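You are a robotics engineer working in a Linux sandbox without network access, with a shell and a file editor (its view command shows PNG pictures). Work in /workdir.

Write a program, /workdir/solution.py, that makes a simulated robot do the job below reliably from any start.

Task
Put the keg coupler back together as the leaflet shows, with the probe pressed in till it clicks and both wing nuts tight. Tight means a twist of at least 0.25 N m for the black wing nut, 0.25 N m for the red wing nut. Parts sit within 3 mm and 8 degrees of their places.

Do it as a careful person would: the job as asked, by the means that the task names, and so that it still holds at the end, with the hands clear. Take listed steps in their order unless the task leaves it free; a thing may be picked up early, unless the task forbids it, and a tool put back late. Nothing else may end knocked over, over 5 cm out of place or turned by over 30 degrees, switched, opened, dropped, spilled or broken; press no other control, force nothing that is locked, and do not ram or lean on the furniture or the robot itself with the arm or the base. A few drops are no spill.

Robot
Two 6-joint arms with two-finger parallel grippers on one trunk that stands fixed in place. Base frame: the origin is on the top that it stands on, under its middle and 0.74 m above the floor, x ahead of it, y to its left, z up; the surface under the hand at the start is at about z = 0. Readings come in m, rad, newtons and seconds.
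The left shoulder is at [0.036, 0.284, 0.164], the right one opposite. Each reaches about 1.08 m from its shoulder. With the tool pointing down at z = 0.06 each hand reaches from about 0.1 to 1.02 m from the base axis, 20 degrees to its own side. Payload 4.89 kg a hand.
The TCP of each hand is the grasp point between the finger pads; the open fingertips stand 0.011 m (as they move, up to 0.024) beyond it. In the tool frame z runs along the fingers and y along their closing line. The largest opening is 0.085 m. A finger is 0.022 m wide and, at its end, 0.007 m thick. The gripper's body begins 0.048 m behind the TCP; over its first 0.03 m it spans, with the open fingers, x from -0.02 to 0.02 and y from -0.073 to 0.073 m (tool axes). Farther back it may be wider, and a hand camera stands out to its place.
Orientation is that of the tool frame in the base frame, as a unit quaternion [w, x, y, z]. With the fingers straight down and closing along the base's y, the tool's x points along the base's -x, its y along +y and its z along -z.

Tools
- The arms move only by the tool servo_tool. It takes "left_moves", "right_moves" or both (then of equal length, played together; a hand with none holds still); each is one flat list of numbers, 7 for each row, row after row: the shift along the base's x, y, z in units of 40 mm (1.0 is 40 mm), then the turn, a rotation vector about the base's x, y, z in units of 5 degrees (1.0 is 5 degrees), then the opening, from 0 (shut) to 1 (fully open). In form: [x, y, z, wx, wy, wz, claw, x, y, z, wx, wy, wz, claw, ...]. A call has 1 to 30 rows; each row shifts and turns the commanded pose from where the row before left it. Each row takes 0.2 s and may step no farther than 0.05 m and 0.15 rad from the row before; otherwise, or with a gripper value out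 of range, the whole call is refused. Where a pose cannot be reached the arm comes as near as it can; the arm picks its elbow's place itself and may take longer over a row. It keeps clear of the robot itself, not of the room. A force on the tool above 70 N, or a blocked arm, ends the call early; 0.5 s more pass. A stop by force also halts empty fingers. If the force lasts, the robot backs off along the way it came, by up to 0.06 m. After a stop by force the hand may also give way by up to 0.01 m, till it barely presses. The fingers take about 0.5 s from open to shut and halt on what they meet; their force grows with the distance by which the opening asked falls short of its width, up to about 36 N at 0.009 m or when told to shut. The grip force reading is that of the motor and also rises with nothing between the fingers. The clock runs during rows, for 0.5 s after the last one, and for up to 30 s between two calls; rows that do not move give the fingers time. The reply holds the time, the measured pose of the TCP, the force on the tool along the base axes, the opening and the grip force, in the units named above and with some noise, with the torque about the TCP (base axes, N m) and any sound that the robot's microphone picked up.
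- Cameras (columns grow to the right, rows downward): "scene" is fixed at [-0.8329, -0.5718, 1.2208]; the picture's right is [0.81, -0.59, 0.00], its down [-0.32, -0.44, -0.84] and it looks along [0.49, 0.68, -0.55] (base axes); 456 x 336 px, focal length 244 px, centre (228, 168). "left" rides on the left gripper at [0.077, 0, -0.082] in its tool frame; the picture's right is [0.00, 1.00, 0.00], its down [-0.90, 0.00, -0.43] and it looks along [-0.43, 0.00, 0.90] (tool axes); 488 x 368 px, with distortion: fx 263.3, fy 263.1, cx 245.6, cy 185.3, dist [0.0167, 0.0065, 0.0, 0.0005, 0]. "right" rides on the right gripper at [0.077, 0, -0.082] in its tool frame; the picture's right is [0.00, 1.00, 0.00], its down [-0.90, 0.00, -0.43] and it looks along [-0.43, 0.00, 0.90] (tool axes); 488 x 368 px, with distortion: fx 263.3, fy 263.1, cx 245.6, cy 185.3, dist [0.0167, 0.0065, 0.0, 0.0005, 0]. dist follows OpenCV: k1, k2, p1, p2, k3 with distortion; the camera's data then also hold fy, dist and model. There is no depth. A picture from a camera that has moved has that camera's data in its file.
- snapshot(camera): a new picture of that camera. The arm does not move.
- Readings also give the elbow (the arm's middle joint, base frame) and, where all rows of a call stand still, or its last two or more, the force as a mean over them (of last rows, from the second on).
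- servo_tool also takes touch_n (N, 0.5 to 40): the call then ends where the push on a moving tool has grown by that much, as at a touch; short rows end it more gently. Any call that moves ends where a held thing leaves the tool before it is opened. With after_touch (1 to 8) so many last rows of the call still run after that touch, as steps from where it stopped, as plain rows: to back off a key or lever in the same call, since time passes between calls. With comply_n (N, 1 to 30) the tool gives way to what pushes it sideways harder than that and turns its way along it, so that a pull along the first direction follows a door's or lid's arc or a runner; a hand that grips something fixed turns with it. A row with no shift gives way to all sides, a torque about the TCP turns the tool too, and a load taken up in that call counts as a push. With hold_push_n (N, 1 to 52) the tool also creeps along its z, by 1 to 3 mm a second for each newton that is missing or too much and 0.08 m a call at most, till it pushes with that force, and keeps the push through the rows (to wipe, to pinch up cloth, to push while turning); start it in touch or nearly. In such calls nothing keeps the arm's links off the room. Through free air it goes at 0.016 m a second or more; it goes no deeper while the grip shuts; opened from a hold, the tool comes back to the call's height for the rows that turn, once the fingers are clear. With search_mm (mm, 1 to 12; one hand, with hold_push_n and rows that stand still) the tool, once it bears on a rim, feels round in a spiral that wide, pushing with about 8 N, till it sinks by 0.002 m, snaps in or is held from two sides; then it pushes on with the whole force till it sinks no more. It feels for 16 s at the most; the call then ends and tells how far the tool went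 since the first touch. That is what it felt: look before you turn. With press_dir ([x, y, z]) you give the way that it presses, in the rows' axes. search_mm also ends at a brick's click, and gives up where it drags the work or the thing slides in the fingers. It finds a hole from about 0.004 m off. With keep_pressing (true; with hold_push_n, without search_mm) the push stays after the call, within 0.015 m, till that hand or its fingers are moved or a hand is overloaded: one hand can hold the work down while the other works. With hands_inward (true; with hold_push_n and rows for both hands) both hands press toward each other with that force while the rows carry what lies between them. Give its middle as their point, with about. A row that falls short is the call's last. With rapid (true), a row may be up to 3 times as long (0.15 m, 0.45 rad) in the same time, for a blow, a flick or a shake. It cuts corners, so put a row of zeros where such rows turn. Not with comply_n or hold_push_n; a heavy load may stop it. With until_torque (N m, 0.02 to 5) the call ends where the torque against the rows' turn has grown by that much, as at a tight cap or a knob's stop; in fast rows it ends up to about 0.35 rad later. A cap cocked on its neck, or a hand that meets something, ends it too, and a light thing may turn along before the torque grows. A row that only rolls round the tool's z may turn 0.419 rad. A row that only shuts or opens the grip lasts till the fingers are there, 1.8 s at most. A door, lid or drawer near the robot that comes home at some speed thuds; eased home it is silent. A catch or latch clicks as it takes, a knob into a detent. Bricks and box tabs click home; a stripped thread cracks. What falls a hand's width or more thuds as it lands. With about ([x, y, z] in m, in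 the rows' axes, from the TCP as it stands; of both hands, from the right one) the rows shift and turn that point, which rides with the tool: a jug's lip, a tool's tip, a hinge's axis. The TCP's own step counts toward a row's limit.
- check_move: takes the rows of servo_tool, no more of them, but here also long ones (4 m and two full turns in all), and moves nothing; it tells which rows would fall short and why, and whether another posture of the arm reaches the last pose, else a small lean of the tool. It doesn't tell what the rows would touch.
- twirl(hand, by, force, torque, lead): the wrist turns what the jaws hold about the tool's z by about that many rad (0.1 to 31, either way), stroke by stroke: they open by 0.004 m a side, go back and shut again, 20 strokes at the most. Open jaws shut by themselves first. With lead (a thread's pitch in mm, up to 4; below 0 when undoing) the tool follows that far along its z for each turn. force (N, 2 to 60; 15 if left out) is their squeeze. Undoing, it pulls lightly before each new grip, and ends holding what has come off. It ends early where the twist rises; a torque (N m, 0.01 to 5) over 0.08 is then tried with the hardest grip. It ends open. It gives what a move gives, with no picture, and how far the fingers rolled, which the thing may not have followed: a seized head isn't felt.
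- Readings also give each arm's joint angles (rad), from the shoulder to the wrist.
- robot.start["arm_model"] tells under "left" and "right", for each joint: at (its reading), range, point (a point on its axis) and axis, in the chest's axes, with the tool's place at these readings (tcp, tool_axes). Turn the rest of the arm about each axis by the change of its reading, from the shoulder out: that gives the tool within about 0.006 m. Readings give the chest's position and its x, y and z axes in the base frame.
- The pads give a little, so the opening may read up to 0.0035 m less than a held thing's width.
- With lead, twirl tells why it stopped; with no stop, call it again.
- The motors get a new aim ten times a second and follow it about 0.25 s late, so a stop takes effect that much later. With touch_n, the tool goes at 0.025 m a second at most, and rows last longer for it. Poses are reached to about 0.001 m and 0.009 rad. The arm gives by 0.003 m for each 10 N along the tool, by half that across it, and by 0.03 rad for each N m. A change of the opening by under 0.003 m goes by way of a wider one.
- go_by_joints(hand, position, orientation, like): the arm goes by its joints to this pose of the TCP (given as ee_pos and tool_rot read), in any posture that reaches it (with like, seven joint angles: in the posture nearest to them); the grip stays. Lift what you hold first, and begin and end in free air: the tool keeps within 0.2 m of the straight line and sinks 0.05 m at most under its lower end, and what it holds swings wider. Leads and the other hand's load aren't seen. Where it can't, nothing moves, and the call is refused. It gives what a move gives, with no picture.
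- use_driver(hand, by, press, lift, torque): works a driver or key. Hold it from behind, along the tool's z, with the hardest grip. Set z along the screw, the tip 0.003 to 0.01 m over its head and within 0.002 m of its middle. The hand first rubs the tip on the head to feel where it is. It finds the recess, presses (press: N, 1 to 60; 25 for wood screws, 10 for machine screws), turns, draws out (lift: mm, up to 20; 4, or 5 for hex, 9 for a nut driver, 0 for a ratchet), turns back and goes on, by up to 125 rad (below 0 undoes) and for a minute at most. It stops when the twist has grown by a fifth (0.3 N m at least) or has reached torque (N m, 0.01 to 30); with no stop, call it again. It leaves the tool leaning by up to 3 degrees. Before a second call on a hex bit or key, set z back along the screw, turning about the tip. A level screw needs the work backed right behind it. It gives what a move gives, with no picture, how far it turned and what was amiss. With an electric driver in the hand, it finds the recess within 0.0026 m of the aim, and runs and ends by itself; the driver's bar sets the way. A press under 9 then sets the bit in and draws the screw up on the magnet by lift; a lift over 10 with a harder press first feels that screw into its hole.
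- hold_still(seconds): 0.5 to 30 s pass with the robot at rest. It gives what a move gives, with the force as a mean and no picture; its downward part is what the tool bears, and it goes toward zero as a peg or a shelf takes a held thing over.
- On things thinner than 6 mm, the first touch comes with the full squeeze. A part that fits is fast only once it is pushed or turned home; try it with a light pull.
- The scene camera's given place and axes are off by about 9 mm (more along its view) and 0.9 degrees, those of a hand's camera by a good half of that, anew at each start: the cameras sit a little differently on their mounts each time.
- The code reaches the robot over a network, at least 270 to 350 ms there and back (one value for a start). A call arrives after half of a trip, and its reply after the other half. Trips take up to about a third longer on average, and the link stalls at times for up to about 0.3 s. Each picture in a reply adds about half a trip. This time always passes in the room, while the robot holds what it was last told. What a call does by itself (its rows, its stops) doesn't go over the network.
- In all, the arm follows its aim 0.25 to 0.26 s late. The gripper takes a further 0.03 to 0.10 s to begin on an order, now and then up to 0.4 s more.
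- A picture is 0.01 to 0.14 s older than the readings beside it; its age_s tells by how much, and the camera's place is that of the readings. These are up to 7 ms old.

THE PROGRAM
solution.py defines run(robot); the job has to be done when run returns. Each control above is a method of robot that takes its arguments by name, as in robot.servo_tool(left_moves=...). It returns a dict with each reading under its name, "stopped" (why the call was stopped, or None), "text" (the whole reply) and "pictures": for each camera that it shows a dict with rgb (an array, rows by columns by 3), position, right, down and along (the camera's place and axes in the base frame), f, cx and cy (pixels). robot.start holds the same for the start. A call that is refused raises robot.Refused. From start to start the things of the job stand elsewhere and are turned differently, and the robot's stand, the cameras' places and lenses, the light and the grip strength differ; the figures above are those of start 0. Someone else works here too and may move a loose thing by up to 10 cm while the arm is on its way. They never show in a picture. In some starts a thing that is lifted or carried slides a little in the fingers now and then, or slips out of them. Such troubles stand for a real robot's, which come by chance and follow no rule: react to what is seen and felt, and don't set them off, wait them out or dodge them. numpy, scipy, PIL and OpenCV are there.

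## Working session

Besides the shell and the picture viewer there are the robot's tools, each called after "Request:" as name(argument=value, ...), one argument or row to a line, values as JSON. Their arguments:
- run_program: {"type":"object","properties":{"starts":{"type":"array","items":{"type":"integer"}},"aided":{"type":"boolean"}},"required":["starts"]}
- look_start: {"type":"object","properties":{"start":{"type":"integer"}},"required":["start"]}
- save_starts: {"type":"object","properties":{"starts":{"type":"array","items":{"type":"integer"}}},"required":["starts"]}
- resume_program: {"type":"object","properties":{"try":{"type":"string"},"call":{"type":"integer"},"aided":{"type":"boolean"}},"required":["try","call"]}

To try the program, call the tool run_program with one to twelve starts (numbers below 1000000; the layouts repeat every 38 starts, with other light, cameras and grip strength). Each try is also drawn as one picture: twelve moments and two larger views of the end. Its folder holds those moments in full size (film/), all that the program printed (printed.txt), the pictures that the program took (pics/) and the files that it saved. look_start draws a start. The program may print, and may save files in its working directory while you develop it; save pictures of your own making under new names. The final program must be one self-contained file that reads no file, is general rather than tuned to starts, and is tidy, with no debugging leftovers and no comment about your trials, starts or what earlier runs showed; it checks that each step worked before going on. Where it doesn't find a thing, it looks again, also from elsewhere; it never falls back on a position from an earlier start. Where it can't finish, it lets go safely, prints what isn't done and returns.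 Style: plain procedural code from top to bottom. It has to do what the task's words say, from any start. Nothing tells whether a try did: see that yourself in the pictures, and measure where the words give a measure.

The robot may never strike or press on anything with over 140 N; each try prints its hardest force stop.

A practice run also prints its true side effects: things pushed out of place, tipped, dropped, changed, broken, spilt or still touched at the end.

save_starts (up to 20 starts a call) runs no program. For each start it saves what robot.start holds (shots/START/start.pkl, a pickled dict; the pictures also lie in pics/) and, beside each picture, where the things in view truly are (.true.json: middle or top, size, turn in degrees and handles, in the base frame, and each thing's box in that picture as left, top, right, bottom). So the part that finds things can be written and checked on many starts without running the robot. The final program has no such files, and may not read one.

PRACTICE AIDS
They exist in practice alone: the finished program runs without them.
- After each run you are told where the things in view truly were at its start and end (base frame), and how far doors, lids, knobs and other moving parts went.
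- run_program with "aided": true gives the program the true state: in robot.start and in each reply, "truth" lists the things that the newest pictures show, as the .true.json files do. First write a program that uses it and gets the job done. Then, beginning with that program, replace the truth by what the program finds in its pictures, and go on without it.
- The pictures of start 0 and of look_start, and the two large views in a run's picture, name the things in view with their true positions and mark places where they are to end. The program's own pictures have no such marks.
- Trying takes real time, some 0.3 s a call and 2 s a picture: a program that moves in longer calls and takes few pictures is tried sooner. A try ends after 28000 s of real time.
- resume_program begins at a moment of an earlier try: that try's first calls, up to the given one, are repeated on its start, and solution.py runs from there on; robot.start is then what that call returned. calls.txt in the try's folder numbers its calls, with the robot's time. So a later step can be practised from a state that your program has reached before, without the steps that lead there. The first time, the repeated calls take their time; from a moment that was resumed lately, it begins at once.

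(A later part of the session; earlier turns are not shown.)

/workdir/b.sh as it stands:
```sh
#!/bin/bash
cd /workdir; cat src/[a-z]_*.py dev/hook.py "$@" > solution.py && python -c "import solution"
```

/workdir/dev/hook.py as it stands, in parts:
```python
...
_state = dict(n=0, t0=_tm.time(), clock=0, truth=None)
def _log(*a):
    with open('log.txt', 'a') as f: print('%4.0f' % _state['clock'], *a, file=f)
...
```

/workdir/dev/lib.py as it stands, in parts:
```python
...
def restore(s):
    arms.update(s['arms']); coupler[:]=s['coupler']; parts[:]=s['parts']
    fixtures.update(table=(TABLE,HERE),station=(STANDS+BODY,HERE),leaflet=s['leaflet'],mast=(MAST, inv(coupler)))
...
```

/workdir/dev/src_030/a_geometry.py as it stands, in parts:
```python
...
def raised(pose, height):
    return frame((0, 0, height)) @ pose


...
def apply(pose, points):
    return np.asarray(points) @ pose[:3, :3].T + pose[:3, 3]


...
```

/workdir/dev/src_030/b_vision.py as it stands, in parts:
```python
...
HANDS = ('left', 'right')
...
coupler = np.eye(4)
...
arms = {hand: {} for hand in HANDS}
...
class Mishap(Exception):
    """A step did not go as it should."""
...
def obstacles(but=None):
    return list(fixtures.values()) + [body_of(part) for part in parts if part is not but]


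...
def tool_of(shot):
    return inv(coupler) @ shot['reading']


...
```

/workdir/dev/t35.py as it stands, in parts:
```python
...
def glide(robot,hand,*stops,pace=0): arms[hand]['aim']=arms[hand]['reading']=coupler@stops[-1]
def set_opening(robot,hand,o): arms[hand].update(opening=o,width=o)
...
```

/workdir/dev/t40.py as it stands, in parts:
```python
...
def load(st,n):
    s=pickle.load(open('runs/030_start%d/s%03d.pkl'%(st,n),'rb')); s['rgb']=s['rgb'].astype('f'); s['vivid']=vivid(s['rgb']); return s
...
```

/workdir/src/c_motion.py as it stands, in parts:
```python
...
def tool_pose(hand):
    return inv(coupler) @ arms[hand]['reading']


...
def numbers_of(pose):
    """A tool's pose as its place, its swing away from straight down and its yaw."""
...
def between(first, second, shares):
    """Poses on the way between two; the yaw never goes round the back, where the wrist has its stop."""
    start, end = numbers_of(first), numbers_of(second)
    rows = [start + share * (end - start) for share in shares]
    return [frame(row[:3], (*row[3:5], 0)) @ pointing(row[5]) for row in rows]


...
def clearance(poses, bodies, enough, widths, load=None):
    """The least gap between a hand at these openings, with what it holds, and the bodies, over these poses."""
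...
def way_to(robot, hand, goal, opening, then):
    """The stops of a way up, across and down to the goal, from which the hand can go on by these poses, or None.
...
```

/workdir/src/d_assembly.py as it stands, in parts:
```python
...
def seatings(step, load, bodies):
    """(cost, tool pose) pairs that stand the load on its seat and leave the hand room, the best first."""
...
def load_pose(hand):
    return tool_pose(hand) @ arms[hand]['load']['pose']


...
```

```bash
cd /workdir && grep -n "def lean_cost" -A6 src/d_assembly.py && grep -n "wrist_span" src/*.py
cat > dev/x2.py <<'E'

# ---- practice: open the fingers somewhere on the way to the seat, once for the probe and two other parts
_CAP = 2600
_put_in = put_in
def put_in(robot, hand, step):
    if 'drops' not in _state:
        _state['rng'] = rng = np.random.default_rng(int(abs(coupler[0, 3] * 1000)) % 100000)
        _state['drops'] = [0] + list(rng.choice([2, 3, 4, 5, 7], 2, replace=False))
    if step['number'] in _state['drops']:
        _state['drops'].remove(step['number'])
        for _, tool in seatings(step, arms[hand]['load'], obstacles()):
            goal = raised(tool, step['entry'] + 22 - step['seat'][2])
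            way = way_to(robot, hand, goal, arms[hand]['opening'], [tool])
            if way:
                glide(robot, hand, way[0], between(way[0], way[-2], [_state['rng'].uniform(0.1, 0.85)])[0], pace=30)
                _log('DROPPING', step['kind'], load_pose(hand)[:3, 3].round())
                set_opening(robot, hand, arms[hand]['load']['width'] + 6)
                arms[hand]['width'] = 0
                raise Mishap('dropped on purpose')
    _put_in(robot, hand, step)
E
./b.sh dev/x2.py && echo built
```

```text
177:def lean_cost(kind, lean):
178-    """What it costs to put a part down, leaning by this much, and to take it again."""
179-    if abs(lean) <= STEADY[kind]:
180-        return 6 + 6 * abs(lean) / STEADY[kind]
181-    return 24 + max(0, abs(lean) - 85) / 4
182-
183-
src/c_motion.py:136:def wrist_span(hand, pose):
src/c_motion.py:147:    spans = [wrist_span(hand, pose) for pose in [aim_of(hand)] + poses]
src/d_assembly.py:402:            cost += 8 * (clearance(approach(raised(again, 30)), bodies, 10, (45,)) < 10 or wrist_span(hand, again) < ELBOW_ROOM + 20)
built
```

Request:
run_program(
  starts=[9,10,11,13,15,16,0,2,4,17],
  aided=true,
)

```text
start 9: the program ran to its end; ended at 2014 s after 976 calls; force stops 0; side effects: none; picture: runs/031_start9/film.png
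truly, at the start (base frame, m): coupler probe middle [0.404, -0.31, 0.04], turned 140.0 degrees; black wing nut middle [0.307, 0.129, 0.012], turned -77.0 degrees; leaflet middle [0.48, 0.083, 0.133], turned -98.0 degrees; spirit level middle [0.75, 0.05, 0.046], turned 90.0 degrees
truly, at the end (base frame, m): brass tailpiece middle [0.215, 0.112, 0.101], turned -106.0 degrees; brass tailpiece middle [0.215, 0.041, 0.145], turned 77.0 degrees; coupler probe middle [0.215, 0.04, 0.086], turned -93.0 degrees; black wing nut middle [0.215, 0.041, 0.129], turned -55.0 degrees; red wing nut middle [0.215, 0.112, 0.085], turned 11.0 degrees; leaflet middle [0.48, 0.083, 0.133], turned -98.0 degrees
dropped on purpose
dropped on purpose
dropped on purpose
the valve is no longer where it was
the valve is no longer where it was
the valve is no longer where it was
the valve is no longer where it was
the valve is no longer where it was
the valve is no longer where it was
the valve is no longer where it was
the valve is no longer where it was
the valve is no longer where it was
the valve is no longer where it was
the valve is no longer where it was
the valve is no longer where it was
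the valve is no longer where it was
no hand could get at the tailpiece where it lay
the tailpiece has to be taken in another grip
The coupler is back together.

start 10: the program ran to its end; ended at 1886 s after 1161 calls; force stops 0; side effects: none; picture: runs/031_start10/film.png
truly, at the start (base frame, m): black wing nut middle [0.4, -0.147, 0.012], turned -43.0 degrees; leaflet middle [0.588, 0.015, 0.133], turned -95.0 degrees; spirit level middle [0.85, 0.0, 0.046], turned 90.0 degrees
truly, at the end (base frame, m): ball retainer middle [0.292, -0.141, 0.008], turned -81.0 degrees; brass tailpiece middle [0.236, -0.118, 0.008], turned -8.0 degrees; gas check valve middle [0.221, 0.192, 0.011], turned 91.0 degrees; brass tailpiece middle [0.139, -0.092, 0.018], turned -35.0 degrees; coupler probe middle [0.315, -0.01, 0.086], turned -90.0 degrees; black wing nut middle [0.4, -0.147, 0.012], turned -43.0 degrees; red wing nut middle [0.134, 0.057, 0.012], turned 33.0 degrees; leaflet middle [0.588, 0.015, 0.133], turned -95.0 degrees
dropped on purpose
the probe has to be taken in another grip
the ball is nowhere to be seen
the ball is nowhere to be seen
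the ball is nowhere to be seen
Not done: ball, retainer, tailpiece, black nut, valve, tailpiece, red nut

start 11: the program ran to its end; ended at 2045 s after 793 calls; force stops 0; side effects: none; picture: runs/031_start11/film.png
truly, at the start (base frame, m): ball retainer middle [0.321, -0.164, 0.008], turned -81.0 degrees; gas check valve middle [0.348, 0.199, 0.011], turned 95.0 degrees; coupler probe middle [0.068, -0.099, 0.04], turned 68.0 degrees; black wing nut middle [0.382, -0.119, 0.012], turned 129.0 degrees; red wing nut middle [0.13, 0.103, 0.012], turned -141.0 degrees; leaflet middle [0.552, 0.086, 0.133], turned -93.0 degrees
truly, at the end (base frame, m): brass tailpiece middle [0.265, 0.091, 0.145], turned -120.0 degrees; gas check valve middle [0.265, 0.162, 0.076], turned 95.0 degrees; brass tailpiece middle [0.269, 0.13, 0.013], turned 70.0 degrees; coupler probe middle [0.265, 0.09, 0.086], turned 87.0 degrees; black wing nut middle [0.265, 0.091, 0.129], turned 155.0 degrees; red wing nut middle [0.13, 0.103, 0.012], turned -141.0 degrees; leaflet middle [0.552, 0.086, 0.133], turned -93.0 degrees
dropped on purpose
dropped on purpose
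no hand could get at the tailpiece where it lay
no hand could get at the tailpiece where it lay
no hand could get at the tailpiece where it lay
no hand could get at the tailpiece where it lay
no hand could get at the tailpiece where it lay
no hand could get at the tailpiece where it lay
no hand could get at the tailpiece where it lay
no hand could get at the tailpiece where it lay
no hand could get at the tailpiece where it lay
no hand could get at the tailpiece where it lay
no hand could get at the tailpiece where it lay
no hand could get at the tailpiece where it lay
no hand could get at the tailpiece where it lay
no hand could get at the tailpiece where it lay
no hand could get at the tailpiece where it lay
no hand could get at the tailpiece where it lay
no hand could get at the tailpiece where it lay
no hand could get at the tailpiece where it lay
no hand could get at the tailpiece where it lay
no hand could get at the tailpiece where it lay
no hand could get at the tailpiece where it lay
no hand could get at the tailpiece where it lay
Not done: valve, tailpiece, red nut

start 13: the program ran to its end; ended at 2010 s after 1191 calls; force stops 0; side effects: cp stop on the floor; picture: runs/031_start13/film.png
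truly, at the start (base frame, m): brass tailpiece middle [0.392, -0.355, 0.018], turned -136.0 degrees; brass tailpiece middle [0.252, -0.085, 0.018], turned 7.0 degrees; coupler probe middle [0.242, -0.322, 0.04], turned -88.0 degrees; black wing nut middle [0.056, -0.129, 0.012], turned 25.0 degrees; red wing nut middle [0.318, 0.265, 0.012], turned -176.0 degrees; leaflet middle [0.559, -0.18, 0.133], turned -99.0 degrees
truly, at the end (base frame, m): brass tailpiece middle [0.392, -0.355, 0.018], turned -136.0 degrees; gas check valve middle [0.15, -0.022, 0.011], turned -85.0 degrees; brass tailpiece middle [0.252, -0.085, 0.018], turned 7.0 degrees; coupler probe middle [0.315, -0.06, 0.086], turned 90.0 degrees; black wing nut middle [0.056, -0.129, 0.012], turned 25.0 degrees; red wing nut middle [0.318, 0.265, 0.012], turned -176.0 degrees; leaflet middle [0.559, -0.18, 0.133], turned -99.0 degrees
dropped on purpose
the fingers did not get down to the ball
the retainer is nowhere to be seen
the retainer is nowhere to be seen
the retainer is nowhere to be seen
Not done: ball, retainer, tailpiece, black nut, valve, tailpiece, red nut

start 15: the program ran to its end; ended at 2601 s after 696 calls; force stops 0; side effects: none; picture: runs/031_start15/film.png
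truly, at the start (base frame, m): check ball middle [0.4, -0.219, 0.006], turned -108.0 degrees; brass tailpiece middle [0.195, -0.243, 0.018], turned 79.0 degrees; brass tailpiece middle [0.288, 0.23, 0.018], turned -95.0 degrees; black wing nut middle [0.139, -0.125, 0.012], turned -56.0 degrees; red wing nut middle [0.378, -0.165, 0.012], turned -8.0 degrees; leaflet middle [0.576, -0.031, 0.133], turned -94.0 degrees; spirit level middle [0.85, -0.05, 0.046], turned 90.0 degrees
truly, at the end (base frame, m): check ball middle [0.4, -0.219, 0.006], turned -108.0 degrees; ball retainer middle [0.252, -0.222, 0.008], turned 91.0 degrees; brass tailpiece middle [0.195, -0.243, 0.018], turned 79.0 degrees; brass tailpiece middle [0.288, 0.23, 0.018], turned -95.0 degrees; coupler probe middle [0.313, -0.143, 0.016], turned 163.0 degrees; black wing nut middle [0.139, -0.125, 0.012], turned -56.0 degrees; red wing nut middle [0.392, -0.184, 0.012], turned -41.0 degrees; leaflet middle [0.576, -0.031, 0.133], turned -94.0 degrees
dropped on purpose
the probe is nowhere to be seen
no hand could get at the probe where it lay
no hand could get at the probe where it lay
no hand could get at the probe where it lay
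no hand could get at the probe where it lay
CAP

start 16: the program ran to its end; ended at 1562 s after 751 calls; force stops 0; side effects: none; picture: runs/031_start16/film.png
truly, at the start (base frame, m): red wing nut middle [0.439, 0.106, 0.012], turned -115.0 degrees; leaflet middle [0.615, 0.1, 0.133], turned -91.0 degrees; spirit level middle [0.85, 0.1, 0.046], turned 90.0 degrees
truly, at the end (base frame, m): brass tailpiece middle [0.315, 0.091, 0.145], turned -107.0 degrees; brass tailpiece middle [0.315, 0.163, 0.101], turned 13.0 degrees; coupler probe middle [0.315, 0.09, 0.086], turned -93.0 degrees; black wing nut middle [0.315, 0.091, 0.129], turned -25.0 degrees; red wing nut middle [0.315, 0.162, 0.085], turned 98.0 degrees; leaflet middle [0.615, 0.1, 0.133], turned -91.0 degrees
dropped on purpose
the probe has to be taken in another grip
the right hand stopped: stopped in row 10 (right hand): the held thing left the tool; the commanded pose is now the measured one
dropped on purpose
dropped on purpose
The coupler is back together.

start 0: the program ran to its end; ended at 2623 s after 1125 calls; force stops 0; side effects: none; picture: runs/031_start0/film.png
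truly, at the start (base frame, m): ball retainer middle [0.381, 0.077, 0.008], turned 91.0 degrees; black wing nut middle [0.443, -0.158, 0.012], turned 160.0 degrees; leaflet middle [0.583, 0.161, 0.133], turned -95.0 degrees
truly, at the end (base frame, m): ball retainer middle [0.315, 0.04, 0.123], turned 114.0 degrees; brass tailpiece middle [0.268, 0.015, 0.023], turned 31.0 degrees; gas check valve middle [0.168, 0.257, 0.011], turned 72.0 degrees; brass tailpiece middle [0.315, 0.04, 0.145], turned -171.0 degrees; coupler probe middle [0.315, 0.04, 0.086], turned 90.0 degrees; black wing nut middle [0.537, -0.176, 0.017], turned 132.0 degrees; red wing nut middle [0.19, 0.141, 0.012], turned -30.0 degrees; leaflet middle [0.622, 0.144, 0.133], turned -90.0 degrees
dropped on purpose
dropped on purpose
the black nut is nowhere to be seen
the black nut is nowhere to be seen
CAP

start 2: the program ran to its end; ended at 1558 s after 819 calls; force stops 0; side effects: none; picture: runs/031_start2/film.png
truly, at the start (base frame, m): brass tailpiece middle [0.379, -0.41, 0.018], turned -21.0 degrees; coupler probe middle [0.354, -0.237, 0.04], turned 28.0 degrees; red wing nut middle [0.433, -0.045, 0.012], turned -167.0 degrees; leaflet middle [0.603, -0.074, 0.133], turned -87.0 degrees
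truly, at the end (base frame, m): brass tailpiece middle [0.315, 0.012, 0.101], turned 45.0 degrees; brass tailpiece middle [0.315, -0.062, 0.145], turned -53.0 degrees; coupler probe middle [0.315, -0.06, 0.086], turned 87.0 degrees; black wing nut middle [0.315, -0.061, 0.129], turned -33.0 degrees; red wing nut middle [0.315, 0.012, 0.085], turned -81.0 degrees; leaflet middle [0.603, -0.074, 0.133], turned -87.0 degrees
dropped on purpose
dropped on purpose
the tailpiece has to be taken in another grip
dropped on purpose
the red nut has to be taken in another grip
the red nut has to be taken in another grip
The coupler is back together.

start 4: the program ran to its end; ended at 1318 s after 655 calls; force stops 0; side effects: none; picture: runs/031_start4/film.png
truly, at the start (base frame, m): leaflet middle [0.526, 0.052, 0.133], turned -93.0 degrees; spirit level middle [0.8, 0.1, 0.046], turned 90.0 degrees
truly, at the end (base frame, m): brass tailpiece middle [0.266, 0.092, 0.145], turned 170.0 degrees; brass tailpiece middle [0.265, 0.162, 0.101], turned -64.0 degrees; coupler probe middle [0.265, 0.09, 0.086], turned -93.0 degrees; black wing nut middle [0.265, 0.091, 0.129], turned -26.0 degrees; red wing nut middle [0.265, 0.162, 0.085], turned 99.0 degrees; leaflet middle [0.526, 0.052, 0.133], turned -93.0 degrees
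dropped on purpose
dropped on purpose
dropped on purpose
The coupler is back together.

start 17: the program ran to its end; ended at 1775 s after 901 calls; force stops 0; side effects: none; picture: runs/031_start17/film.png
truly, at the start (base frame, m): ball retainer middle [0.413, -0.065, 0.008], turned 100.0 degrees; gas check valve middle [0.385, -0.062, 0.007], turned -127.0 degrees; black wing nut middle [0.423, -0.32, 0.012], turned -148.0 degrees; leaflet middle [0.592, -0.005, 0.133], turned -87.0 degrees
truly, at the end (base frame, m): brass tailpiece middle [0.314, -0.058, 0.145], turned 73.0 degrees; brass tailpiece middle [0.315, 0.012, 0.101], turned -105.0 degrees; coupler probe middle [0.315, -0.06, 0.086], turned -93.0 degrees; black wing nut middle [0.315, -0.059, 0.129], turned 155.0 degrees; red wing nut middle [0.315, 0.012, 0.085], turned -80.0 degrees; leaflet middle [0.592, -0.005, 0.133], turned -87.0 degrees
the right hand stopped: stopped in row 10 (right hand): the held thing left the tool; the commanded pose is now the measured one
the right hand stopped: stopped in row 9 (right hand): the held thing left the tool; the commanded pose is now the measured one
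the probe does not go home
the probe does not go home
dropped on purpose
the tailpiece has to be taken in another grip
the tailpiece has to be taken in another grip
dropped on purpose
the valve has to be taken in another grip
no hand could get at the tailpiece where it lay
no hand could get at the tailpiece where it lay
the tailpiece has to be taken in another grip
The coupler is back together.
```

```bash
cd /workdir; for n in 9 10 13; do echo == $n; grep -v "stroke\|seen_on_seat\|servo\|tighten\|pick_up" runs/031_start$n/log.txt | cut -c1-150 | head -64; done
```

```text
== 9
  89 get_bearings [215.1   40.23] real 108
 133 locate probe s15 0.70 mid [ 188.7 -350.1   40. ] T0 Y141 err [ 0.   0.2 -0. ] true T0 Y140 known 8 real 497
 146 reach_for right yaw 30 pitch 0 open 36 held [-0.  -0.  14.1]
 164 DROPPING probe [  75. -139.  113.]
 165 MISHAP in do_step : dropped on purpose s16
 201 locate probe s20 0.71 mid [ 106.9 -162.6   12.6] T86 Y24 err [ 0.2 -0.3 -0.4] true T86 Y24 known 8 real 628
 224 reach_for right yaw 114 pitch -36 open 36 held [ 0.  -0.  16.1]
 247 regard_load s22 0.64 held [-52.4  -0.   60.7] yaw 0 mid [  0.8   1.5 151.5] T1 Y-92 err [-0.1 -0.3 -1.5] true T1 Y-90
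 311 locate ball s26 0.62 mid [ -34.2 -297.     5.9] T0 Y0 err [ 0.1  0.2 -0.1] true T0 Y167 known 8 real 750
 344 reach_for right yaw 0 pitch 25 open 24 held [-7.  0. 22.]
 363 regard_load s28 0.47 held [-7.  -0.  27.7] yaw 0 mid [  1.1   1.  155. ] T0 Y-0 err [-0.8  0.3  1. ] true T25 Y166
 393 locate retainer s31 0.78 mid [-114.7  -22.1    7.5] T0 Y0 err [ 0.5  0.  -0.5] true T0 Y30 known 8 real 880
 404 reach_for left yaw 0 pitch 15 open 33 held [ 0.   0.  19.8]
 422 regard_load s33 0.67 held [-3.3  0.1 32.6] yaw 0 mid [  0.6   1.2 154.4] T1 Y-0 err [ 0.7  0.4 -0.6] true T1 Y29
 448 locate tailpiece s36 0.62 mid [ 60.7 -70.1  18.5] T0 Y0 err [-0.1  0.2  0.5] true T0 Y8 known 8 real 942
 456 reach_for right yaw 0 pitch 0 open 22 held [ 0.   0.  17.5]
 473 DROPPING tailpiece [ 19. -22. 139.]
 474 MISHAP in do_step : dropped on purpose s37
 496 locate tailpiece s41 0.80 mid [-75.7 -31.   18.5] T0 Y0 err [0.4 0.1 0.5] true T0 Y80 known 7 real 998
 505 reach_for left yaw 0 pitch 0 open 22 held [-0.   0.  17.5]
 523 regard_load s43 0.59 held [ 0.2  0.1 38.9] yaw 0 mid [ -0.9   0.6 169.4] T0 Y-1 err [ 0.2 -0.2  0.4] true T0 Y80
 547 locate black nut s46 0.65 mid [92.5 89.  12. ] T0 Y103 err [0.5 0.3 0. ] true T0 Y-77 known 8 real 1062
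 561 reach_for left yaw -77 pitch 0 open 46 held [ 0.  -0.  17.4]
 578 DROPPING black nut [ 73.  71. 149.]
 579 MISHAP in do_step : dropped on purpose s47
 611 locate black nut s53 0.63 mid [74.6 70.1 12. ] T0 Y119 err [ 0.6 -0.6 -0. ] true T0 Y-62 known 8 real 1132
 620 reach_for left yaw -31 pitch 0 open 46 held [ 0.   0.  17.4]
 638 regard_load s55 0.46 held [-0.8  0.1 29.2] yaw -0 mid [  0.3  -0.7 197. ] T0 Y150 err [ 1.4  0.5 -1. ] true T0 Y-31
 839 locate valve s67 0.75 mid [-152.7   29.3   10.5] T0 Y0 err [ 0.4  0.4 -0.5] true T0 Y-77 known 8 real 1424
 857 reach_for left yaw 90 pitch 0 open 33 held [ 3.5  0.  19.8]
 880 locate valve s70 0.74 mid [-152.7   29.3   10.5] T0 Y0 err [ 0.4  0.4 -0.5] true T0 Y-77 known 8 real 1459
 898 reach_for left yaw 90 pitch 0 open 33 held [ 3.5 -0.  19.8]
 922 locate valve s73 0.75 mid [-152.8   29.4   10.5] T0 Y0 err [ 0.3  0.5 -0.5] true T0 Y-77 known 8 real 1497
 940 reach_for left yaw 90 pitch 0 open 33 held [ 3.5  0.  19.8]
 964 locate valve s76 0.74 mid [-152.5   29.3   10.5] T0 Y0 err [ 0.5  0.4 -0.5] true T0 Y-77 known 8 real 1533
 982 reach_for left yaw 90 pitch 0 open 33 held [ 3.5 -0.  19.8]
1006 locate valve s79 0.74 mid [-152.8   29.4   10.5] T0 Y0 err [ 0.3  0.5 -0.5] true T0 Y-77 known 8 real 1573
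1023 reach_for left yaw 90 pitch 0 open 33 held [ 3.5 -0.  19.8]
1048 locate valve s82 0.74 mid [-152.8   29.4   10.5] T0 Y0 err [ 0.2  0.5 -0.5] true T0 Y-77 known 8 real 1612
1065 reach_for left yaw 90 pitch 0 open 33 held [ 3.5  0.  19.8]
1089 locate valve s85 0.74 mid [-152.4   29.4   10.5] T0 Y0 err [ 0.6  0.6 -0.5] true T0 Y-77 known 8 real 1652
1106 reach_for left yaw 90 pitch 0 open 33 held [ 3.5  0.  19.8]
1131 locate valve s88 0.74 mid [-152.7   29.3   10.5] T0 Y0 err [ 0.4  0.4 -0.5] true T0 Y-77 known 8 real 1690
1148 reach_for left yaw 90 pitch 0 open 33 held [ 3.5  0.  19.8]
1173 locate valve s91 0.74 mid [-152.7   29.4   10.5] T0 Y0 err [ 0.4  0.5 -0.5] true T0 Y-77 known 8 real 1730
1191 reach_for left yaw 90 pitch 0 open 33 held [ 3.5  0.  19.8]
1214 locate valve s94 0.74 mid [-152.7   29.3   10.5] T0 Y0 err [ 0.4  0.4 -0.5] true T0 Y-77 known 8 real 1768
1232 reach_for left yaw 90 pitch 0 open 33 held [ 3.5 -0.  19.8]
1255 locate valve s97 0.74 mid [-152.7   29.4   10.5] T0 Y0 err [ 0.4  0.5 -0.5] true T0 Y-77 known 8 real 1805
1272 reach_for left yaw 90 pitch 0 open 33 held [ 3.5  0.  19.8]
1297 locate valve s100 0.74 mid [-152.6   29.3   10.5] T0 Y0 err [ 0.5  0.4 -0.5] true T0 Y-77 known 8 real 1842
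1314 reach_for left yaw 90 pitch 0 open 33 held [ 3.5 -0.  19.8]
1339 locate valve s103 0.75 mid [-152.8   29.6   10.5] T0 Y0 err [ 0.3  0.7 -0.5] true T0 Y-77 known 8 real 1882
1356 reach_for left yaw 90 pitch 0 open 33 held [ 3.5  0.  19.8]
1380 locate valve s106 0.75 mid [-152.9   29.2   10.5] T0 Y0 err [ 0.2  0.4 -0.5] true T0 Y-77 known 8 real 1919
1394 reach_for left yaw 45 pitch 15 open 33 held [-0.  -0.  19.8]
1414 regard_load s108 0.63 held [-5.6  0.2 37.5] yaw 0 mid [ -1.6  74.5 113.5] T1 Y-45 err [ 0.5  0.7 -0.5] true T1 Y-121
1443 locate tailpiece s111 0.46 mid [ 73.2 -21.2   8.1] T101 Y179 err [0.3 0.1 0.1] true T101 Y121 known 8 real 1990
1475 nudge mid [93.3 13.6  8.1] T101 Y179 err [20.4 34.9  0.1] true T101 Y121 [array([ 93.,   2.,  64., -21.,  21.,  45.]), array([ 184., -330.,  370.
1475 MISHAP in reach_for : no hand could get at the tailpiece where it lay s111
1501 locate tailpiece s115 0.52 mid [91.1  6.5  8.1] T101 Y166 err [ 0.2 -0.2  0.1] true T101 Y112 known 8 real 2061
1511 reach_for left yaw -14 pitch 15 open 22 held [-0.  0. 22.]
1524 MISHAP in put_in : the tailpiece has to be taken in another grip s116
1540 set_down mid [126.2  39.7  13.2] T79 Y90 err [35.3 32.9  5.2] true T101 Y112
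== 10
  87 get_bearings [315.17  -9.73] real 110
 133 locate probe s15 0.59 mid [ -47.9 -354.4   40. ] T0 Y59 err [ 0.3 -0.1 -0. ] true T0 Y-122 known 8 real 588
 151 reach_for right yaw -15 pitch 15 open 36 held [-0.   0.  14.1]
 168 DROPPING probe [ -21. -205.  113.]
 170 MISHAP in do_step : dropped on purpose s16
 205 locate probe s20 0.73 mid [-119.8 -140.7   12.6] T86 Y-106 err [-0.6  0.6 -0.4] true T86 Y74 known 8 real 723
 230 reach_for right yaw 164 pitch 25 open 36 held [-0.   0.  16.1]
 242 MISHAP in put_in : the probe has to be taken in another grip s21
 260 set_down mid [-174.8 -150.3   40.5] T0 Y90 err [-55.6  -9.   27.5] true T86 Y74
 275 locate probe s23 0.66 mid [-174.3 -150.6   40. ] T0 Y89 err [ 0.8 -0.4 -0. ] true T0 Y-90 known 8 real 802
 287 reach_for right yaw 0 pitch 0 open 36 held [ 0.  -0.  14.1]
 306 regard_load s25 0.46 held [ 0.6  0.1 82.9] yaw 0 mid [ -0.   -0.2 153.1] T0 Y89 err [ 0.1  0.1 -0.9] true T0 Y-90
 881 MISHAP in locate : the ball is nowhere to be seen s99
1377 MISHAP in locate : the ball is nowhere to be seen s165
1878 MISHAP in locate : the ball is nowhere to be seen s231
1886 END real 2485 1
== 13
  93 get_bearings [315.23 -59.7 ] real 104
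 140 locate probe s15 0.60 mid [ -73.  -262.1   40. ] T0 Y93 err [0.2 0.2 0. ] true T0 Y-88 known 8 real 583
 157 reach_for right yaw 0 pitch 15 open 36 held [ 0.  -0.  14.1]
 175 DROPPING probe [-19. -74. 113.]
 177 MISHAP in do_step : dropped on purpose s16
 217 locate probe s20 0.81 mid [-126.6  -57.8   12.6] T86 Y-82 err [-0.4  0.5 -0.4] true T86 Y98 known 7 real 722
 238 reach_for right yaw 8 pitch -36 open 36 held [-0.  -0.  16.1]
 259 regard_load s22 0.62 held [-53.    0.1  62.2] yaw -0 mid [  0.    0.3 149.9] T0 Y-89 err [-0.7  0.6 -2.1] true T1 Y90
 324 locate ball s26 0.73 mid [-129.8 -161.     5.9] T0 Y0 err [ 0.4  0.3 -0.1] true T0 Y49 known 7 real 844
 334 reach_for left yaw -120 pitch 0 open 24 held [ 0.   0.  20.5]
 363 locate ball s29 0.74 mid [-129.8 -161.     5.9] T0 Y0 err [ 0.4  0.2 -0.1] true T0 Y49 known 7 real 883
 387 reach_for left yaw 75 pitch 15 open 24 held [-7.   0.  20.5]
 407 regard_load s31 0.48 held [-7.2  0.1 27. ] yaw 0 mid [ -0.5  -0.2 152.8] T0 Y1 err [ 0.7  0.1 -0.2] true T15 Y-26
 939 MISHAP in locate : the retainer is nowhere to be seen s98
1468 MISHAP in locate : the retainer is nowhere to be seen s166
2002 MISHAP in locate : the retainer is nowhere to be seen s234
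2010 END real 2626 1
```

```bash
cd /workdir && for f in runs/02[6-9]_*/log.txt runs/03*/log.txt; do grep -n "left the tool\|slipped" $f | grep -v "MISHAP in.*left the tool" | while IFS=: read n rest; do k=$(head -$n $f | grep " locate " | tail -1 | cut -d' ' -f1-14 | cut -c1-75); p=$(head -$n $f | grep " pick_up " | tail -1 | cut -c1-4); echo "${f:5:11} | $k | pick $p | $(echo $rest | sed 's/the held thing left the tool//' | cut -c1-70)"; done; done
```

```text
026_start1/ |  340 locate black nut s38 0.62 mid [-120.4   48.6   | pick  358 | 516 servo []  tcp [ -0. -0.4 216.9] F[-0. 0. 0.] T0.00 w0.1 []
026_start1/ |  340 locate black nut s38 0.62 mid [-120.4   48.6   | pick  358 | 554 servo []  tcp [-29.3 -7.6 205.6] F[-0. -0. 0.] T0.03 w0.0 ['heard:
027_start2/ |  762 locate tailpiece s17 0.68 mid [-108.2  242.1   18.5] T0 | pick  783 | 788 servo []  foot [ 0.3 71.8 111.1] F[-0. 0. 0.] T0.00 w0.3 ['heard: 
028_start1/ |  588 locate valve s50 0.76 mid [ 75.6 169.3  10.5] T0 Y0 | pick  609 | 613 servo []  foot [ 0.4 71.8 114. ] F[-1. 0. -0.] T-0.01 w11.7 ['hear
028_start3/ |  710 locate tailpiece s54 0.57 mid [ -37.  -161.    | pick  730 | 734 servo []  foot [-10. 13.9 190.2] F[2. 0. 0.] T0.02 w0.0 ['heard: t
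028_start5/ |  134 locate probe s15 0.79 mid [  99.  -245.5   | pick  156 | 158 servo []  foot [ 95.2 -231.9 114.9] F[ 0. -0. 0.] T0.00 w14.9 []
030_start16 |  309 locate red nut s24 0.71 mid [123.7  15.9  12. ] | pick  344 | 348 servo []  foot [108.6 -3. 119.9] F[-1. -0. -0.] T0.01 w24.6 ['hear
030_start16 |  309 locate red nut s24 0.71 mid [123.7  15.9  12. ] | pick  344 | 348 tumble failed red nut the left hand stopped: stopped in row 14 (le
031_start16 |  286 locate probe s23 0.70 mid [ -93.7 -210.8   12.6] T86 | pick  257 | 326 servo []  foot [ -76.7 -210. 42.6] F[ 0. -0. 0.] T0.01 w15.1 []
031_start17 |  130 locate probe s15 0.66 mid [-239.5   -8.1   40. | pick  | 158 servo []  foot [-239.3 -7.7 40.1] F[-0. 0. -0.] T-0.02 w15.3 []
031_start17 |  196 locate probe s20 0.67 mid [-240.3   -9.3   40. | pick  225 | 228 servo []  foot [-197.2 -7.7 116.5] F[-0. 0. -1.] T0.04 w15.2 []
031_start2/ | 1157 locate red nut s100 0.73 mid [113.4  42.5  12.1] T164 Y-12 | pick 1182 | 1186 servo []  foot [117.7 24.7 147.7] F[ 1. -1. -0.] T-0.01 w49.2 ['h
```

```bash
cd /workdir && for n in 11 15 0; do echo == $n; grep -v "stroke\|seen_on_seat\|servo\|tighten\|pick_up\|regard" runs/031_start$n/log.txt | cut -c1-170 | head -24; done
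```

```text
== 11
  93 get_bearings [265.22  89.94] real 109
 140 locate probe s15 0.71 mid [-196.9 -188.5   40. ] T0 Y67 err [ 0.2  0.6 -0. ] true T0 Y68 known 8 real 636
 157 reach_for right yaw -15 pitch 0 open 36 held [ 0.   0.  14.1]
 176 DROPPING probe [-127. -121.  116.]
 178 MISHAP in do_step : dropped on purpose s16
 234 locate probe s20 0.61 mid [-127.6 -121.1   40. ] T0 Y68 err [-0.4 -0.1 -0. ] true T0 Y68 known 8 real 867
 253 reach_for right yaw -15 pitch 0 open 36 held [ 0.  -0.  14.1]
 341 locate ball s26 0.58 mid [ -79.8 -202.     5.9] T0 Y0 err [ 0.3 -0.  -0.1] true T0 Y131 known 8 real 990
 350 reach_for right yaw 0 pitch 0 open 24 held [ 0.   0.  20.5]
 406 locate retainer s31 0.77 mid [  56.3 -254.     7.5] T0 Y0 err [ 0.4 -0.1 -0.5] true T0 Y-81 known 8 real 1060
 414 reach_for right yaw 0 pitch 0 open 33 held [-0.   0.  19.8]
 461 locate tailpiece s36 0.75 mid [ 32.9 140.1  18.5] T0 Y0 err [0.2 0.1 0.5] true T0 Y125 known 8 real 1122
 470 reach_for left yaw -15 pitch 0 open 22 held [-0.  -0.  17.5]
 487 DROPPING tailpiece [  8.  36. 143.]
 489 MISHAP in do_step : dropped on purpose s37
 527 locate tailpiece s43 0.62 mid [  -1.3 -407.7   18.5] T0 Y0 err [-0.3  0.2  0.5] true T0 Y-117 known 7 real 1190
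 545 reach_for right yaw 0 pitch 15 open 22 held [ 0.   0.  17.5]
 609 locate black nut s50 0.64 mid [ 116.7 -208.7   12. ] T0 Y129 err [-0.3  0.1 -0. ] true T0 Y129 known 7 real 1281
 620 reach_for right yaw -51 pitch 0 open 46 held [-0.   0.  17.4]
 839 locate valve s63 0.76 mid [ 82.9 109.1  10.5] T0 Y0 err [ 0.2  0.  -0.5] true T0 Y95 known 7 real 1583
 852 reach_for left yaw 0 pitch 0 open 33 held [-0.   0.  19.8]
 916 locate tailpiece s70 0.47 mid [ 3.5 40.2 13.1] T101 Y-0 err [-0.2  0.2  0.1] true T101 Y70 known 8 real 1672
 925 nudge mid [ 3.5 40.2 13.1] T101 Y-0 err [-0.2  0.2  0.1] true T101 Y70 [array([135., 200., 370.,  -0.,  -0.,   0.]), array([ 135., -380.,  370.,    0.,   -0.,    0.]
 925 MISHAP in reach_for : no hand could get at the tailpiece where it lay s70
== 15
  92 get_bearings [315.34 -59.74] real 108
 134 locate probe s15 0.80 mid [ -99.2 -258.3   40. ] T0 Y18 err [ 0.3 -0.1  0. ] true T0 Y17 known 8 real 291
 159 reach_for right yaw 60 pitch 15 open 36 held [ 0.   0.  14.1]
 177 DROPPING probe [ -49. -145.  115.]
 179 MISHAP in do_step : dropped on purpose s16
1502 MISHAP in locate : the probe is nowhere to be seen s82
2363 locate probe s128 0.68 mid [ 28.2 -60.6  17.6] T86 Y142 err [ 0.6 -0.3  0.6] true T82 Y144 known 8 real 5755
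2417 nudge mid [ -2.5 -86.2  17.6] T86 Y142 err [-30.1 -25.9   0.6] true T82 Y144 [array([ 85., 349., 370.,  -0.,   0.,  -0.]), array([ 49., -43.,  71.,   0.,  -0., -15.]
2417 MISHAP in reach_for : no hand could get at the probe where it lay s128
2435 locate probe s130 0.75 mid [  9.8 -84.3  12.6] T86 Y151 err [ 3.2 -1.  -3.4] true T81 Y156 known 8 real 5860
2469 nudge mid [  9.8 -84.3  12.6] T86 Y151 err [ 3.2 -1.  -3.4] true T81 Y156 [array([ 85., 349., 370.,  -0.,   0.,  -0.]), array([  85., -230.,  369.,   -0.,   -0.,   -
2469 MISHAP in reach_for : no hand could get at the probe where it lay s130
2481 locate probe s132 0.76 mid [  7.2 -83.   16.5] T83 Y154 err [0.6 0.3 0.5] true T81 Y156 known 8 real 5938
2538 nudge mid [-30.2 -96.9  16.5] T83 Y154 err [-36.8 -13.7   0.5] true T81 Y156 [array([ 85., 349., 370.,  -0.,   0.,  -0.]), array([ 46., -86.,  70.,   4.,  14., -15.]
2538 MISHAP in reach_for : no hand could get at the probe where it lay s132
2552 locate probe s134 0.77 mid [ -1.6 -82.6  15.2] T84 Y160 err [ 0.8  0.7 -0.8] true T81 Y163 known 8 real 6006
2582 nudge mid [ -1.6 -82.6  15.2] T84 Y160 err [ 0.8  0.7 -0.8] true T81 Y163 [array([ 85., 349., 370.,  -0.,   0.,  -0.]), array([  84., -230.,  370.,    0.,    0.,   -
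2582 MISHAP in reach_for : no hand could get at the probe where it lay s134
2601 END real 6049 0
== 0
  89 get_bearings [315.15  40.11] real 101
 127 locate probe s15 0.61 mid [ -91.2 -300.8   40. ] T0 Y154 err [ 0.   0.3 -0. ] true T0 Y153 known 8 real 202
 142 reach_for left yaw 45 pitch 0 open 36 held [-0.  -0.  14.1]
 160 DROPPING probe [-29. -93. 116.]
 161 MISHAP in do_step : dropped on purpose s16
 204 locate probe s20 0.67 mid [-29.  -92.6  40. ] T0 Y108 err [ 0.2 -0.5  0. ] true T0 Y109 known 8 real 497
 242 reach_for right yaw 0 pitch 0 open 36 held [-0.   0.  14.1]
 326 locate ball s26 0.54 mid [-135.1 -154.     5.9] T0 Y0 err [ 0.1  0.1 -0.1] true T0 Y-154 known 8 real 630
 334 reach_for right yaw 0 pitch 0 open 24 held [ 0.   0.  20.5]
 379 locate retainer s31 0.80 mid [65.7 37.2  7.5] T0 Y0 err [-0.2  0.4 -0.5] true T0 Y91 known 8 real 688
 387 reach_for left yaw -15 pitch 0 open 33 held [-0.  -0.  19.8]
 427 locate tailpiece s36 0.60 mid [ 39.4 199.7  18.5] T0 Y0 err [-0.5 -0.2  0.5] true T0 Y-172 known 8 real 747
 433 reach_for left yaw 0 pitch 0 open 22 held [-0.   0.  17.5]
 478 locate black nut s41 0.64 mid [ 127.7 -197.9   12. ] T0 Y161 err [-0.   0.3  0. ] true T0 Y160 known 8 real 805
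 488 reach_for right yaw -19 pitch 0 open 46 held [-0.  -0.  17.4]
 505 DROPPING black nut [ 46. -70. 161.]
 506 MISHAP in do_step : dropped on purpose s42
1573 MISHAP in locate : the black nut is nowhere to be seen s134
2482 MISHAP in locate : the black nut is nowhere to be seen s208
2623 END real 3847 4
```

```bash
cd /workdir && cat dev/show.py; python dev/show.py 4 90 2 031_start9:67:none 031_start9:68:parts 031_start9:71:none 031_start9:107:parts 031_start11:69:none 031_start11:70:none 031_start15:127:none 031_start15:128:none
```

```text
# usage: show.py cols half sc run:n[:what] ...   what: load | kind name | none
exec(open('dev/lib.py').read())
cols,half,sc=map(int,sys.argv[1:4]); ims=[]
for a in sys.argv[4:]:
    d,n,*w=a.split(':'); w=w[0] if w else 'load'
    s=pickle.load(open('runs/%s/s%03d.pkl'%(d,int(n)),'rb')); s['rgb']=s['rgb'].astype('f'); s['vivid']=vivid(s['rgb']); restore(s)
    L=arms[s['hand']]['load']
    if w=='load' and L:
        pose=tool_of(s)@L['pose']; items=[(PARTS[L['kind']],pose)]; c=middle_of(L['kind'],pose); txt=str(agreement(PARTS[L['kind']],pose,[s],screens(),L['kind'])[:,0].round(2))
    elif w.isdigit():
        st=STEPS[int(w)]; pose=frame(st['seat']); items=[(PARTS[st['kind']],pose)]; c=middle_of(st['kind'],pose); txt=str(agreement(PARTS[st['kind']],pose,[s],screens(),st['kind'])[:,0].round(2))
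    else:
        items=[(PARTS[p['kind']],p['pose']) for p in parts] if w=='parts' else []; C=camera_of(s); c=apply(C,(0,0,100)) if w!='tip' else apply(tool_of(s),(0,0,30)); txt=''
    ims.append(overlay(s,items,c if half else None,half=half,sc=sc,text=a[-14:]+' '+txt))
sheet(ims,cols)
```

```bash
cd /workdir && python dev/show.py 3 0 1 031_start9:67:none 031_start9:68:parts 031_start9:107:parts 031_start11:69:none 031_start11:70:none 031_start15:127:none 031_start15:128:none 031_start15:131:none 031_start15:134:none
```

```text
(no output)
```

View /workdir/v/a.png

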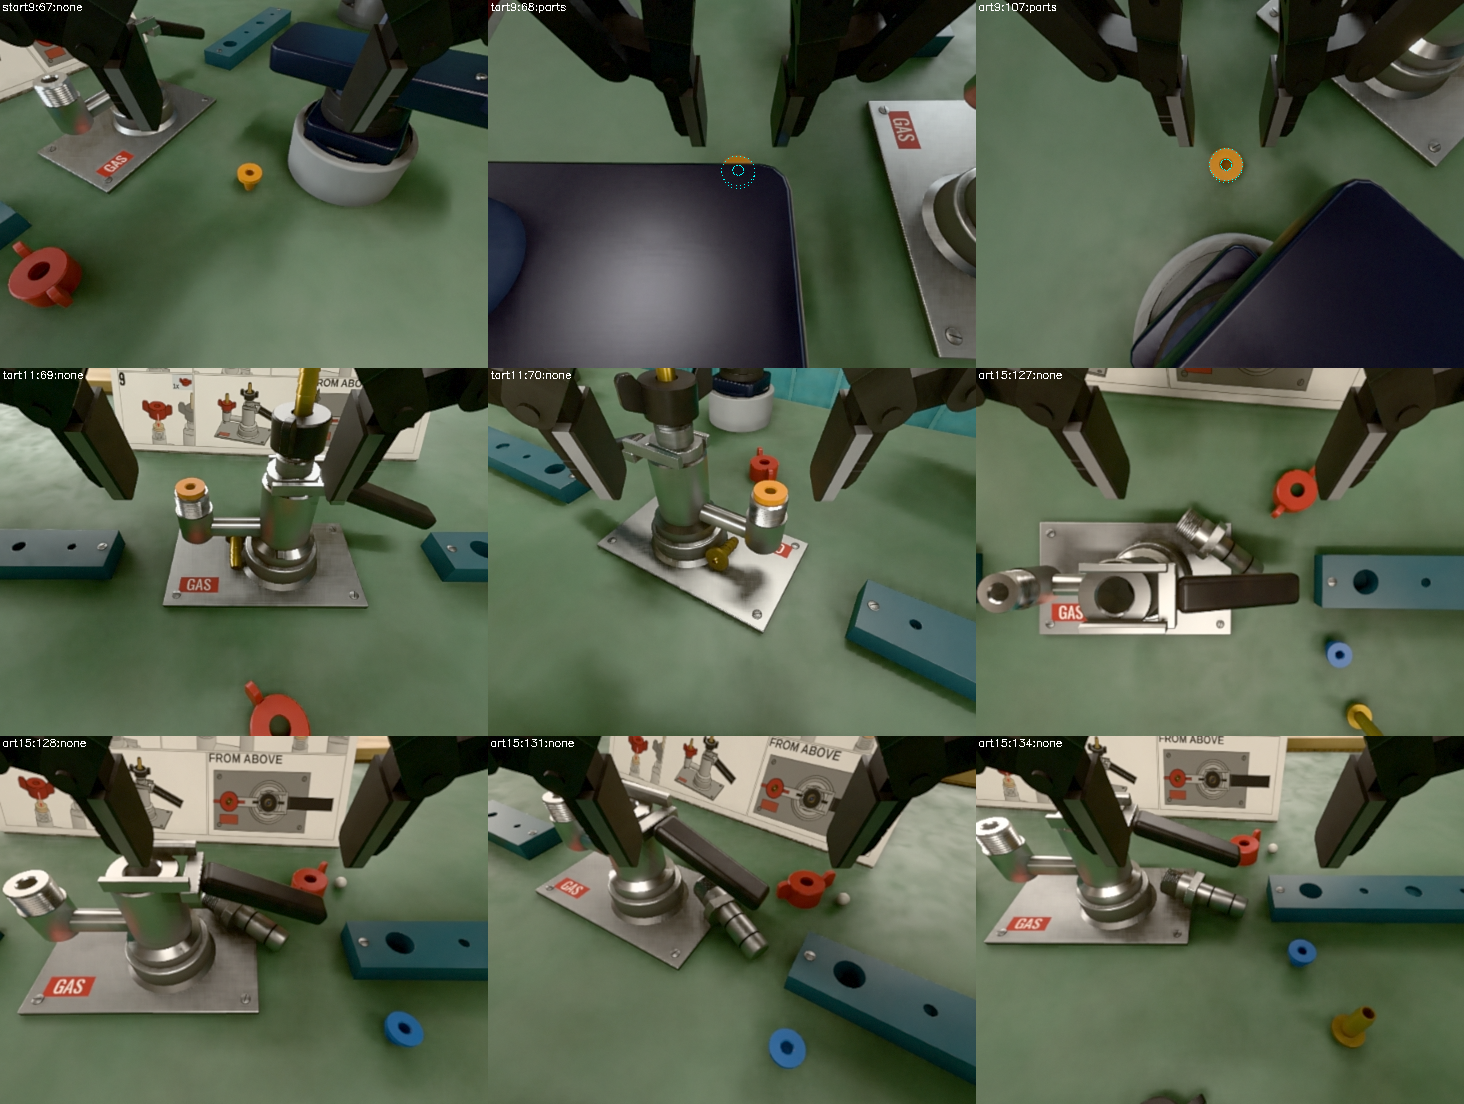

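```bash
cd /workdir && ls runs/031_start0 | grep -v "^s[0-9]" ; ls runs/031_start0/film; cat > dev/t51.py <<'E'
exec(open('dev/lib.py').read())
d,name=sys.argv[1:3]; last=None
for f in sorted(glob.glob('runs/%s/s???.pkl'%d)):
    s=pickle.load(open(f,'rb'))
    for t in s['truth'] or []:
        if t['name']==name:
            c=apply(inv(s['coupler']),np.array(t['centre'])*1000).round()
            k=(tuple(c),t['tilt'],t['yaw'])
            if k!=last: print('\n',s['n'],c,t['tilt'],t['yaw'],s['by'][:4],end=': ')
            else: print(s['n'],end=' ')
            last=k
E
python dev/t51.py 031_start0 "black wing nut" | cut -c1-300; python dev/t51.py 031_start0 leaflet | cut -c1-200;  python dev/t51.py 031_start10 "check ball" | cut -c1-300; python dev/t51.py 031_start15 "coupler probe" | cut -c1-400
```

```text
calls.txt
film
film.png
log.txt
pics
printed.txt
solution.py
00_0s.png
01_49s.png
02_111s.png
03_195s.png
04_344s.png
05_546s.png
06_922s.png
07_1159s.png
08_1440s.png
09_1769s.png
10_2178s.png
11_2623s.png

 0 [ 443. -158.   12.] 0 160.0 ['overview', 'get_bearings', 'g', 'run']: 1 2 3 4 5 
 6 [ 129. -203.   12.] 0 160.0 ['look_at', 'get_bearings', 'g', 'run']: 
 7 [ 128. -198.   12.] 0 160.0 ['look_at', 'get_bearings', 'g', 'run']: 8 10 11 12 13 17 18 19 20 21 22 23 24 25 26 27 28 29 30 31 32 33 34 35 36 37 38 39 40 41 42 
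 43 [ 222. -216.   17.] 90 132.0 ['look_at', 'do_step', 'g', 'assemble']: 44 45 46 47 48 49 50 51 52 53 54 55 56 57 58 59 60 62 63 64 72 76 80 81 82 83 84 85 86 87 88 89 90 91 92 93 94 95 96 97 98 101 102 110 112 113 114 115 116 118 122 128 132 135 136 137 138 139 140 141 142 143 144 145 146 148 149

 0 [583. 161. 133.] 0 -95.0 ['overview', 'get_bearings', 'g', 'run']: 1 2 3 4 5 
 6 [269. 115. 133.] 0 -95.0 ['look_at', 'get_bearings', 'g', 'run']: 
 7 [268. 121. 133.] 0 -95.0 ['look_at', 'get_bearings', 'g', 'run']: 8 9 10 11 12 13 17 18 19 20 21 22 23 24 25 26 27 28 29 30 31 32 33 34 35 36 37 38 39 40 41 42 43 44 45 46 47 48 49 50 51 52 53 54 5
 87 [294. 109. 133.] 0 -92.0 ['look_at', 'look_round', 'locate', 'g']: 
 88 [295. 109. 133.] 0 -92.0 ['look_at', 'look_round', 'locate', 'g']: 89 90 91 92 93 99 100 101 102 103 104 105 106 107 108 109 110 111 113 114 115 116 117 118 119 120 125 126 127 128 129 130 131 132
 163 [307. 104. 133.] 0 -90.0 ['look_at', 'look_round', 'locate', 'g']: 164 165 166 167 173 174 175 176 177 178 179 180 181 182 183 184 185 187 188 189 190 191 192 193 194 199 200 201 202 203 204 205 

 1 [ 265. -229.    6.] 0 -34.0 ['overview', 'get_bearings', 'g', 'run']: 2 3 4 5 
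 6 [ -51. -219.    6.] 0 -34.0 ['look_at', 'get_bearings', 'g', 'run']: 
 7 [ -50. -219.    6.] 0 -34.0 ['look_at', 'get_bearings', 'g', 'run']: 8 9 10 11 13 14 15 16 
 17 [-335. -767.    6.] 68 -139.0 ['look_at', 'look_round', 'locate', 'g']: 18 19 20 21 22 23 24 25 26 27 28 29 30 31 32 33 34 35 

 2 [ 216. -318.   40.] 0 17.0 ['overview', 'get_bearings', 'g', 'run']: 3 4 5 
 6 [ -97. -254.   40.] 0 17.0 ['look_at', 'get_bearings', 'g', 'run']: 
 7 [ -99. -257.   40.] 0 17.0 ['look_at', 'get_bearings', 'g', 'run']: 
 8 [ -99. -258.   40.] 0 17.0 ['look_at', 'get_bearings', 'g', 'run']: 9 
 13 [-100. -258.   40.] 0 17.0 ['look_at', 'get_bearings', 'g', 'run']: 14 15 16 
 17 [ 28. -60.  17.] 82 144.0 ['look_at', 'look_round', 'locate', 'g']: 18 19 20 21 22 23 24 25 26 27 28 29 30 31 32 33 34 35 36 37 38 39 40 41 42 43 44 45 46 47 48 49 50 57 58 59 60 61 62 63 64 65 66 67 68 69 70 71 72 73 74 75 76 77 78 82 83 84 85 86 87 88 89 90 91 92 93 94 95 96 97 98 99 100 101 102 103 104 105 106 107 108 109 110 111 112 113 114 115 116 123 124 125 126 127 128 
 129 [  7. -83.  16.] 81 156.0 ['look_at', 'look_round', 'locate', 'g']: 130 131 132 
 133 [ -2. -83.  16.] 81 163.0 ['look_at', 'look_round', 'locate', 'g']: 134 
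```

```bash
cd /workdir && cat > dev/t52.py <<'E'
exec(open('dev/lib.py').read())
d=sys.argv[1]
for n in map(int,sys.argv[2:]):
    s=pickle.load(open('runs/%s/s%03d.pkl'%(d,n),'rb')); restore(s)
    T=tool_of(s)
    print(n,s['hand'],numbers_of(T).round(),'clear',round(clearance([T],[s['leaflet']],200,(85,))),'wrist',apply(T,(0,0,-242)).round(), [numbers_of(tool_pose(h)).round() for h in HANDS if h!=s['hand']])
L=s['leaflet']; print(apply(L[1],L[0][0]['corners']).round(), coupler[:2,3])
print([ (t['size'],t['centre'],t['yaw']) for t in pickle.load(open('runs/%s/s%03d.pkl'%(d,2),'rb'))['truth'] if t['name']=='leaflet'])
E
python dev/t52.py 031_start0 84 85 86 87 88 89 160 161 162 163 164; python dev/show.py 3 0 1 031_start0:43:none 031_start0:46:none 031_start0:85:none 031_start0:86:none 031_start0:87:none 031_start0:88:none
```

```text
84 right [-161. -191.  169.   -7.  -13.  -30.] clear 200 wrist [-215. -161.  403.] [array([ 86., 253., 370.,  -0.,  -0.,  -0.])]
85 left [110. 161. 213.   0.  26.  -0.] clear 134 wrist [215. 160. 431.] [array([  84., -330.,  370.,   -0.,    0.,   -0.])]
86 left [-26. 159. 169.   0. -15.   0.] clear 200 wrist [-88. 157. 403.] [array([  84., -330.,  370.,   -0.,    0.,   -0.])]
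87 left [208.  23. 130.  22.  12. -60.] clear 28 wrist [258. -67. 349.] [array([  84., -330.,  370.,   -0.,    0.,   -0.])]
88 left [145.  55. 129.  -0. -15.  -0.] clear 124 wrist [ 84.  57. 363.] [array([  84., -330.,  370.,   -0.,    0.,   -0.])]
89 left [202.  21. 140.  25.   5. -80.] clear 33 wrist [221. -82. 358.] [array([  84., -330.,  370.,   -0.,    0.,   -0.])]
160 left [-25. 159. 169.   0. -15.   0.] clear 200 wrist [-87. 159. 403.] [array([  85., -330.,  368.,    0.,    0.,   -0.])]
161 left [206.  39. 134.  -0.  -0.  -0.] clear 67 wrist [205.  39. 376.] [array([  85., -330.,  368.,    0.,    0.,    0.])]
162 left [179.  62. 129.  -7. -13. -30.] clear 90 wrist [124.  93. 363.] [array([  85., -330.,  368.,    0.,    0.,   -0.])]
163 left [221.  49. 121.   0.  -0. -80.] clear 20 wrist [220.  49. 363.] [array([  85., -330.,  368.,    0.,   -0.,   -0.])]
164 left [211.  44. 124.   0.  -0. -30.] clear 57 wrist [211.  43. 366.] [array([  85., -330.,  368.,    0.,    0.,   -0.])]
[[ 223. -268.    0.]
 [ 298.  341.    0.]
 [ 318. -280.  268.]
 [ 393.  329.  268.]
 [ 330. -281.  268.]
 [ 405.  328.  268.]
 [ 425. -293.    0.]
 [ 500.  316.    0.]] [315.15186973  40.10917747]
[([0.42, 0.193, 0.265], [0.583, 0.161, 0.133], -95.0)]
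```

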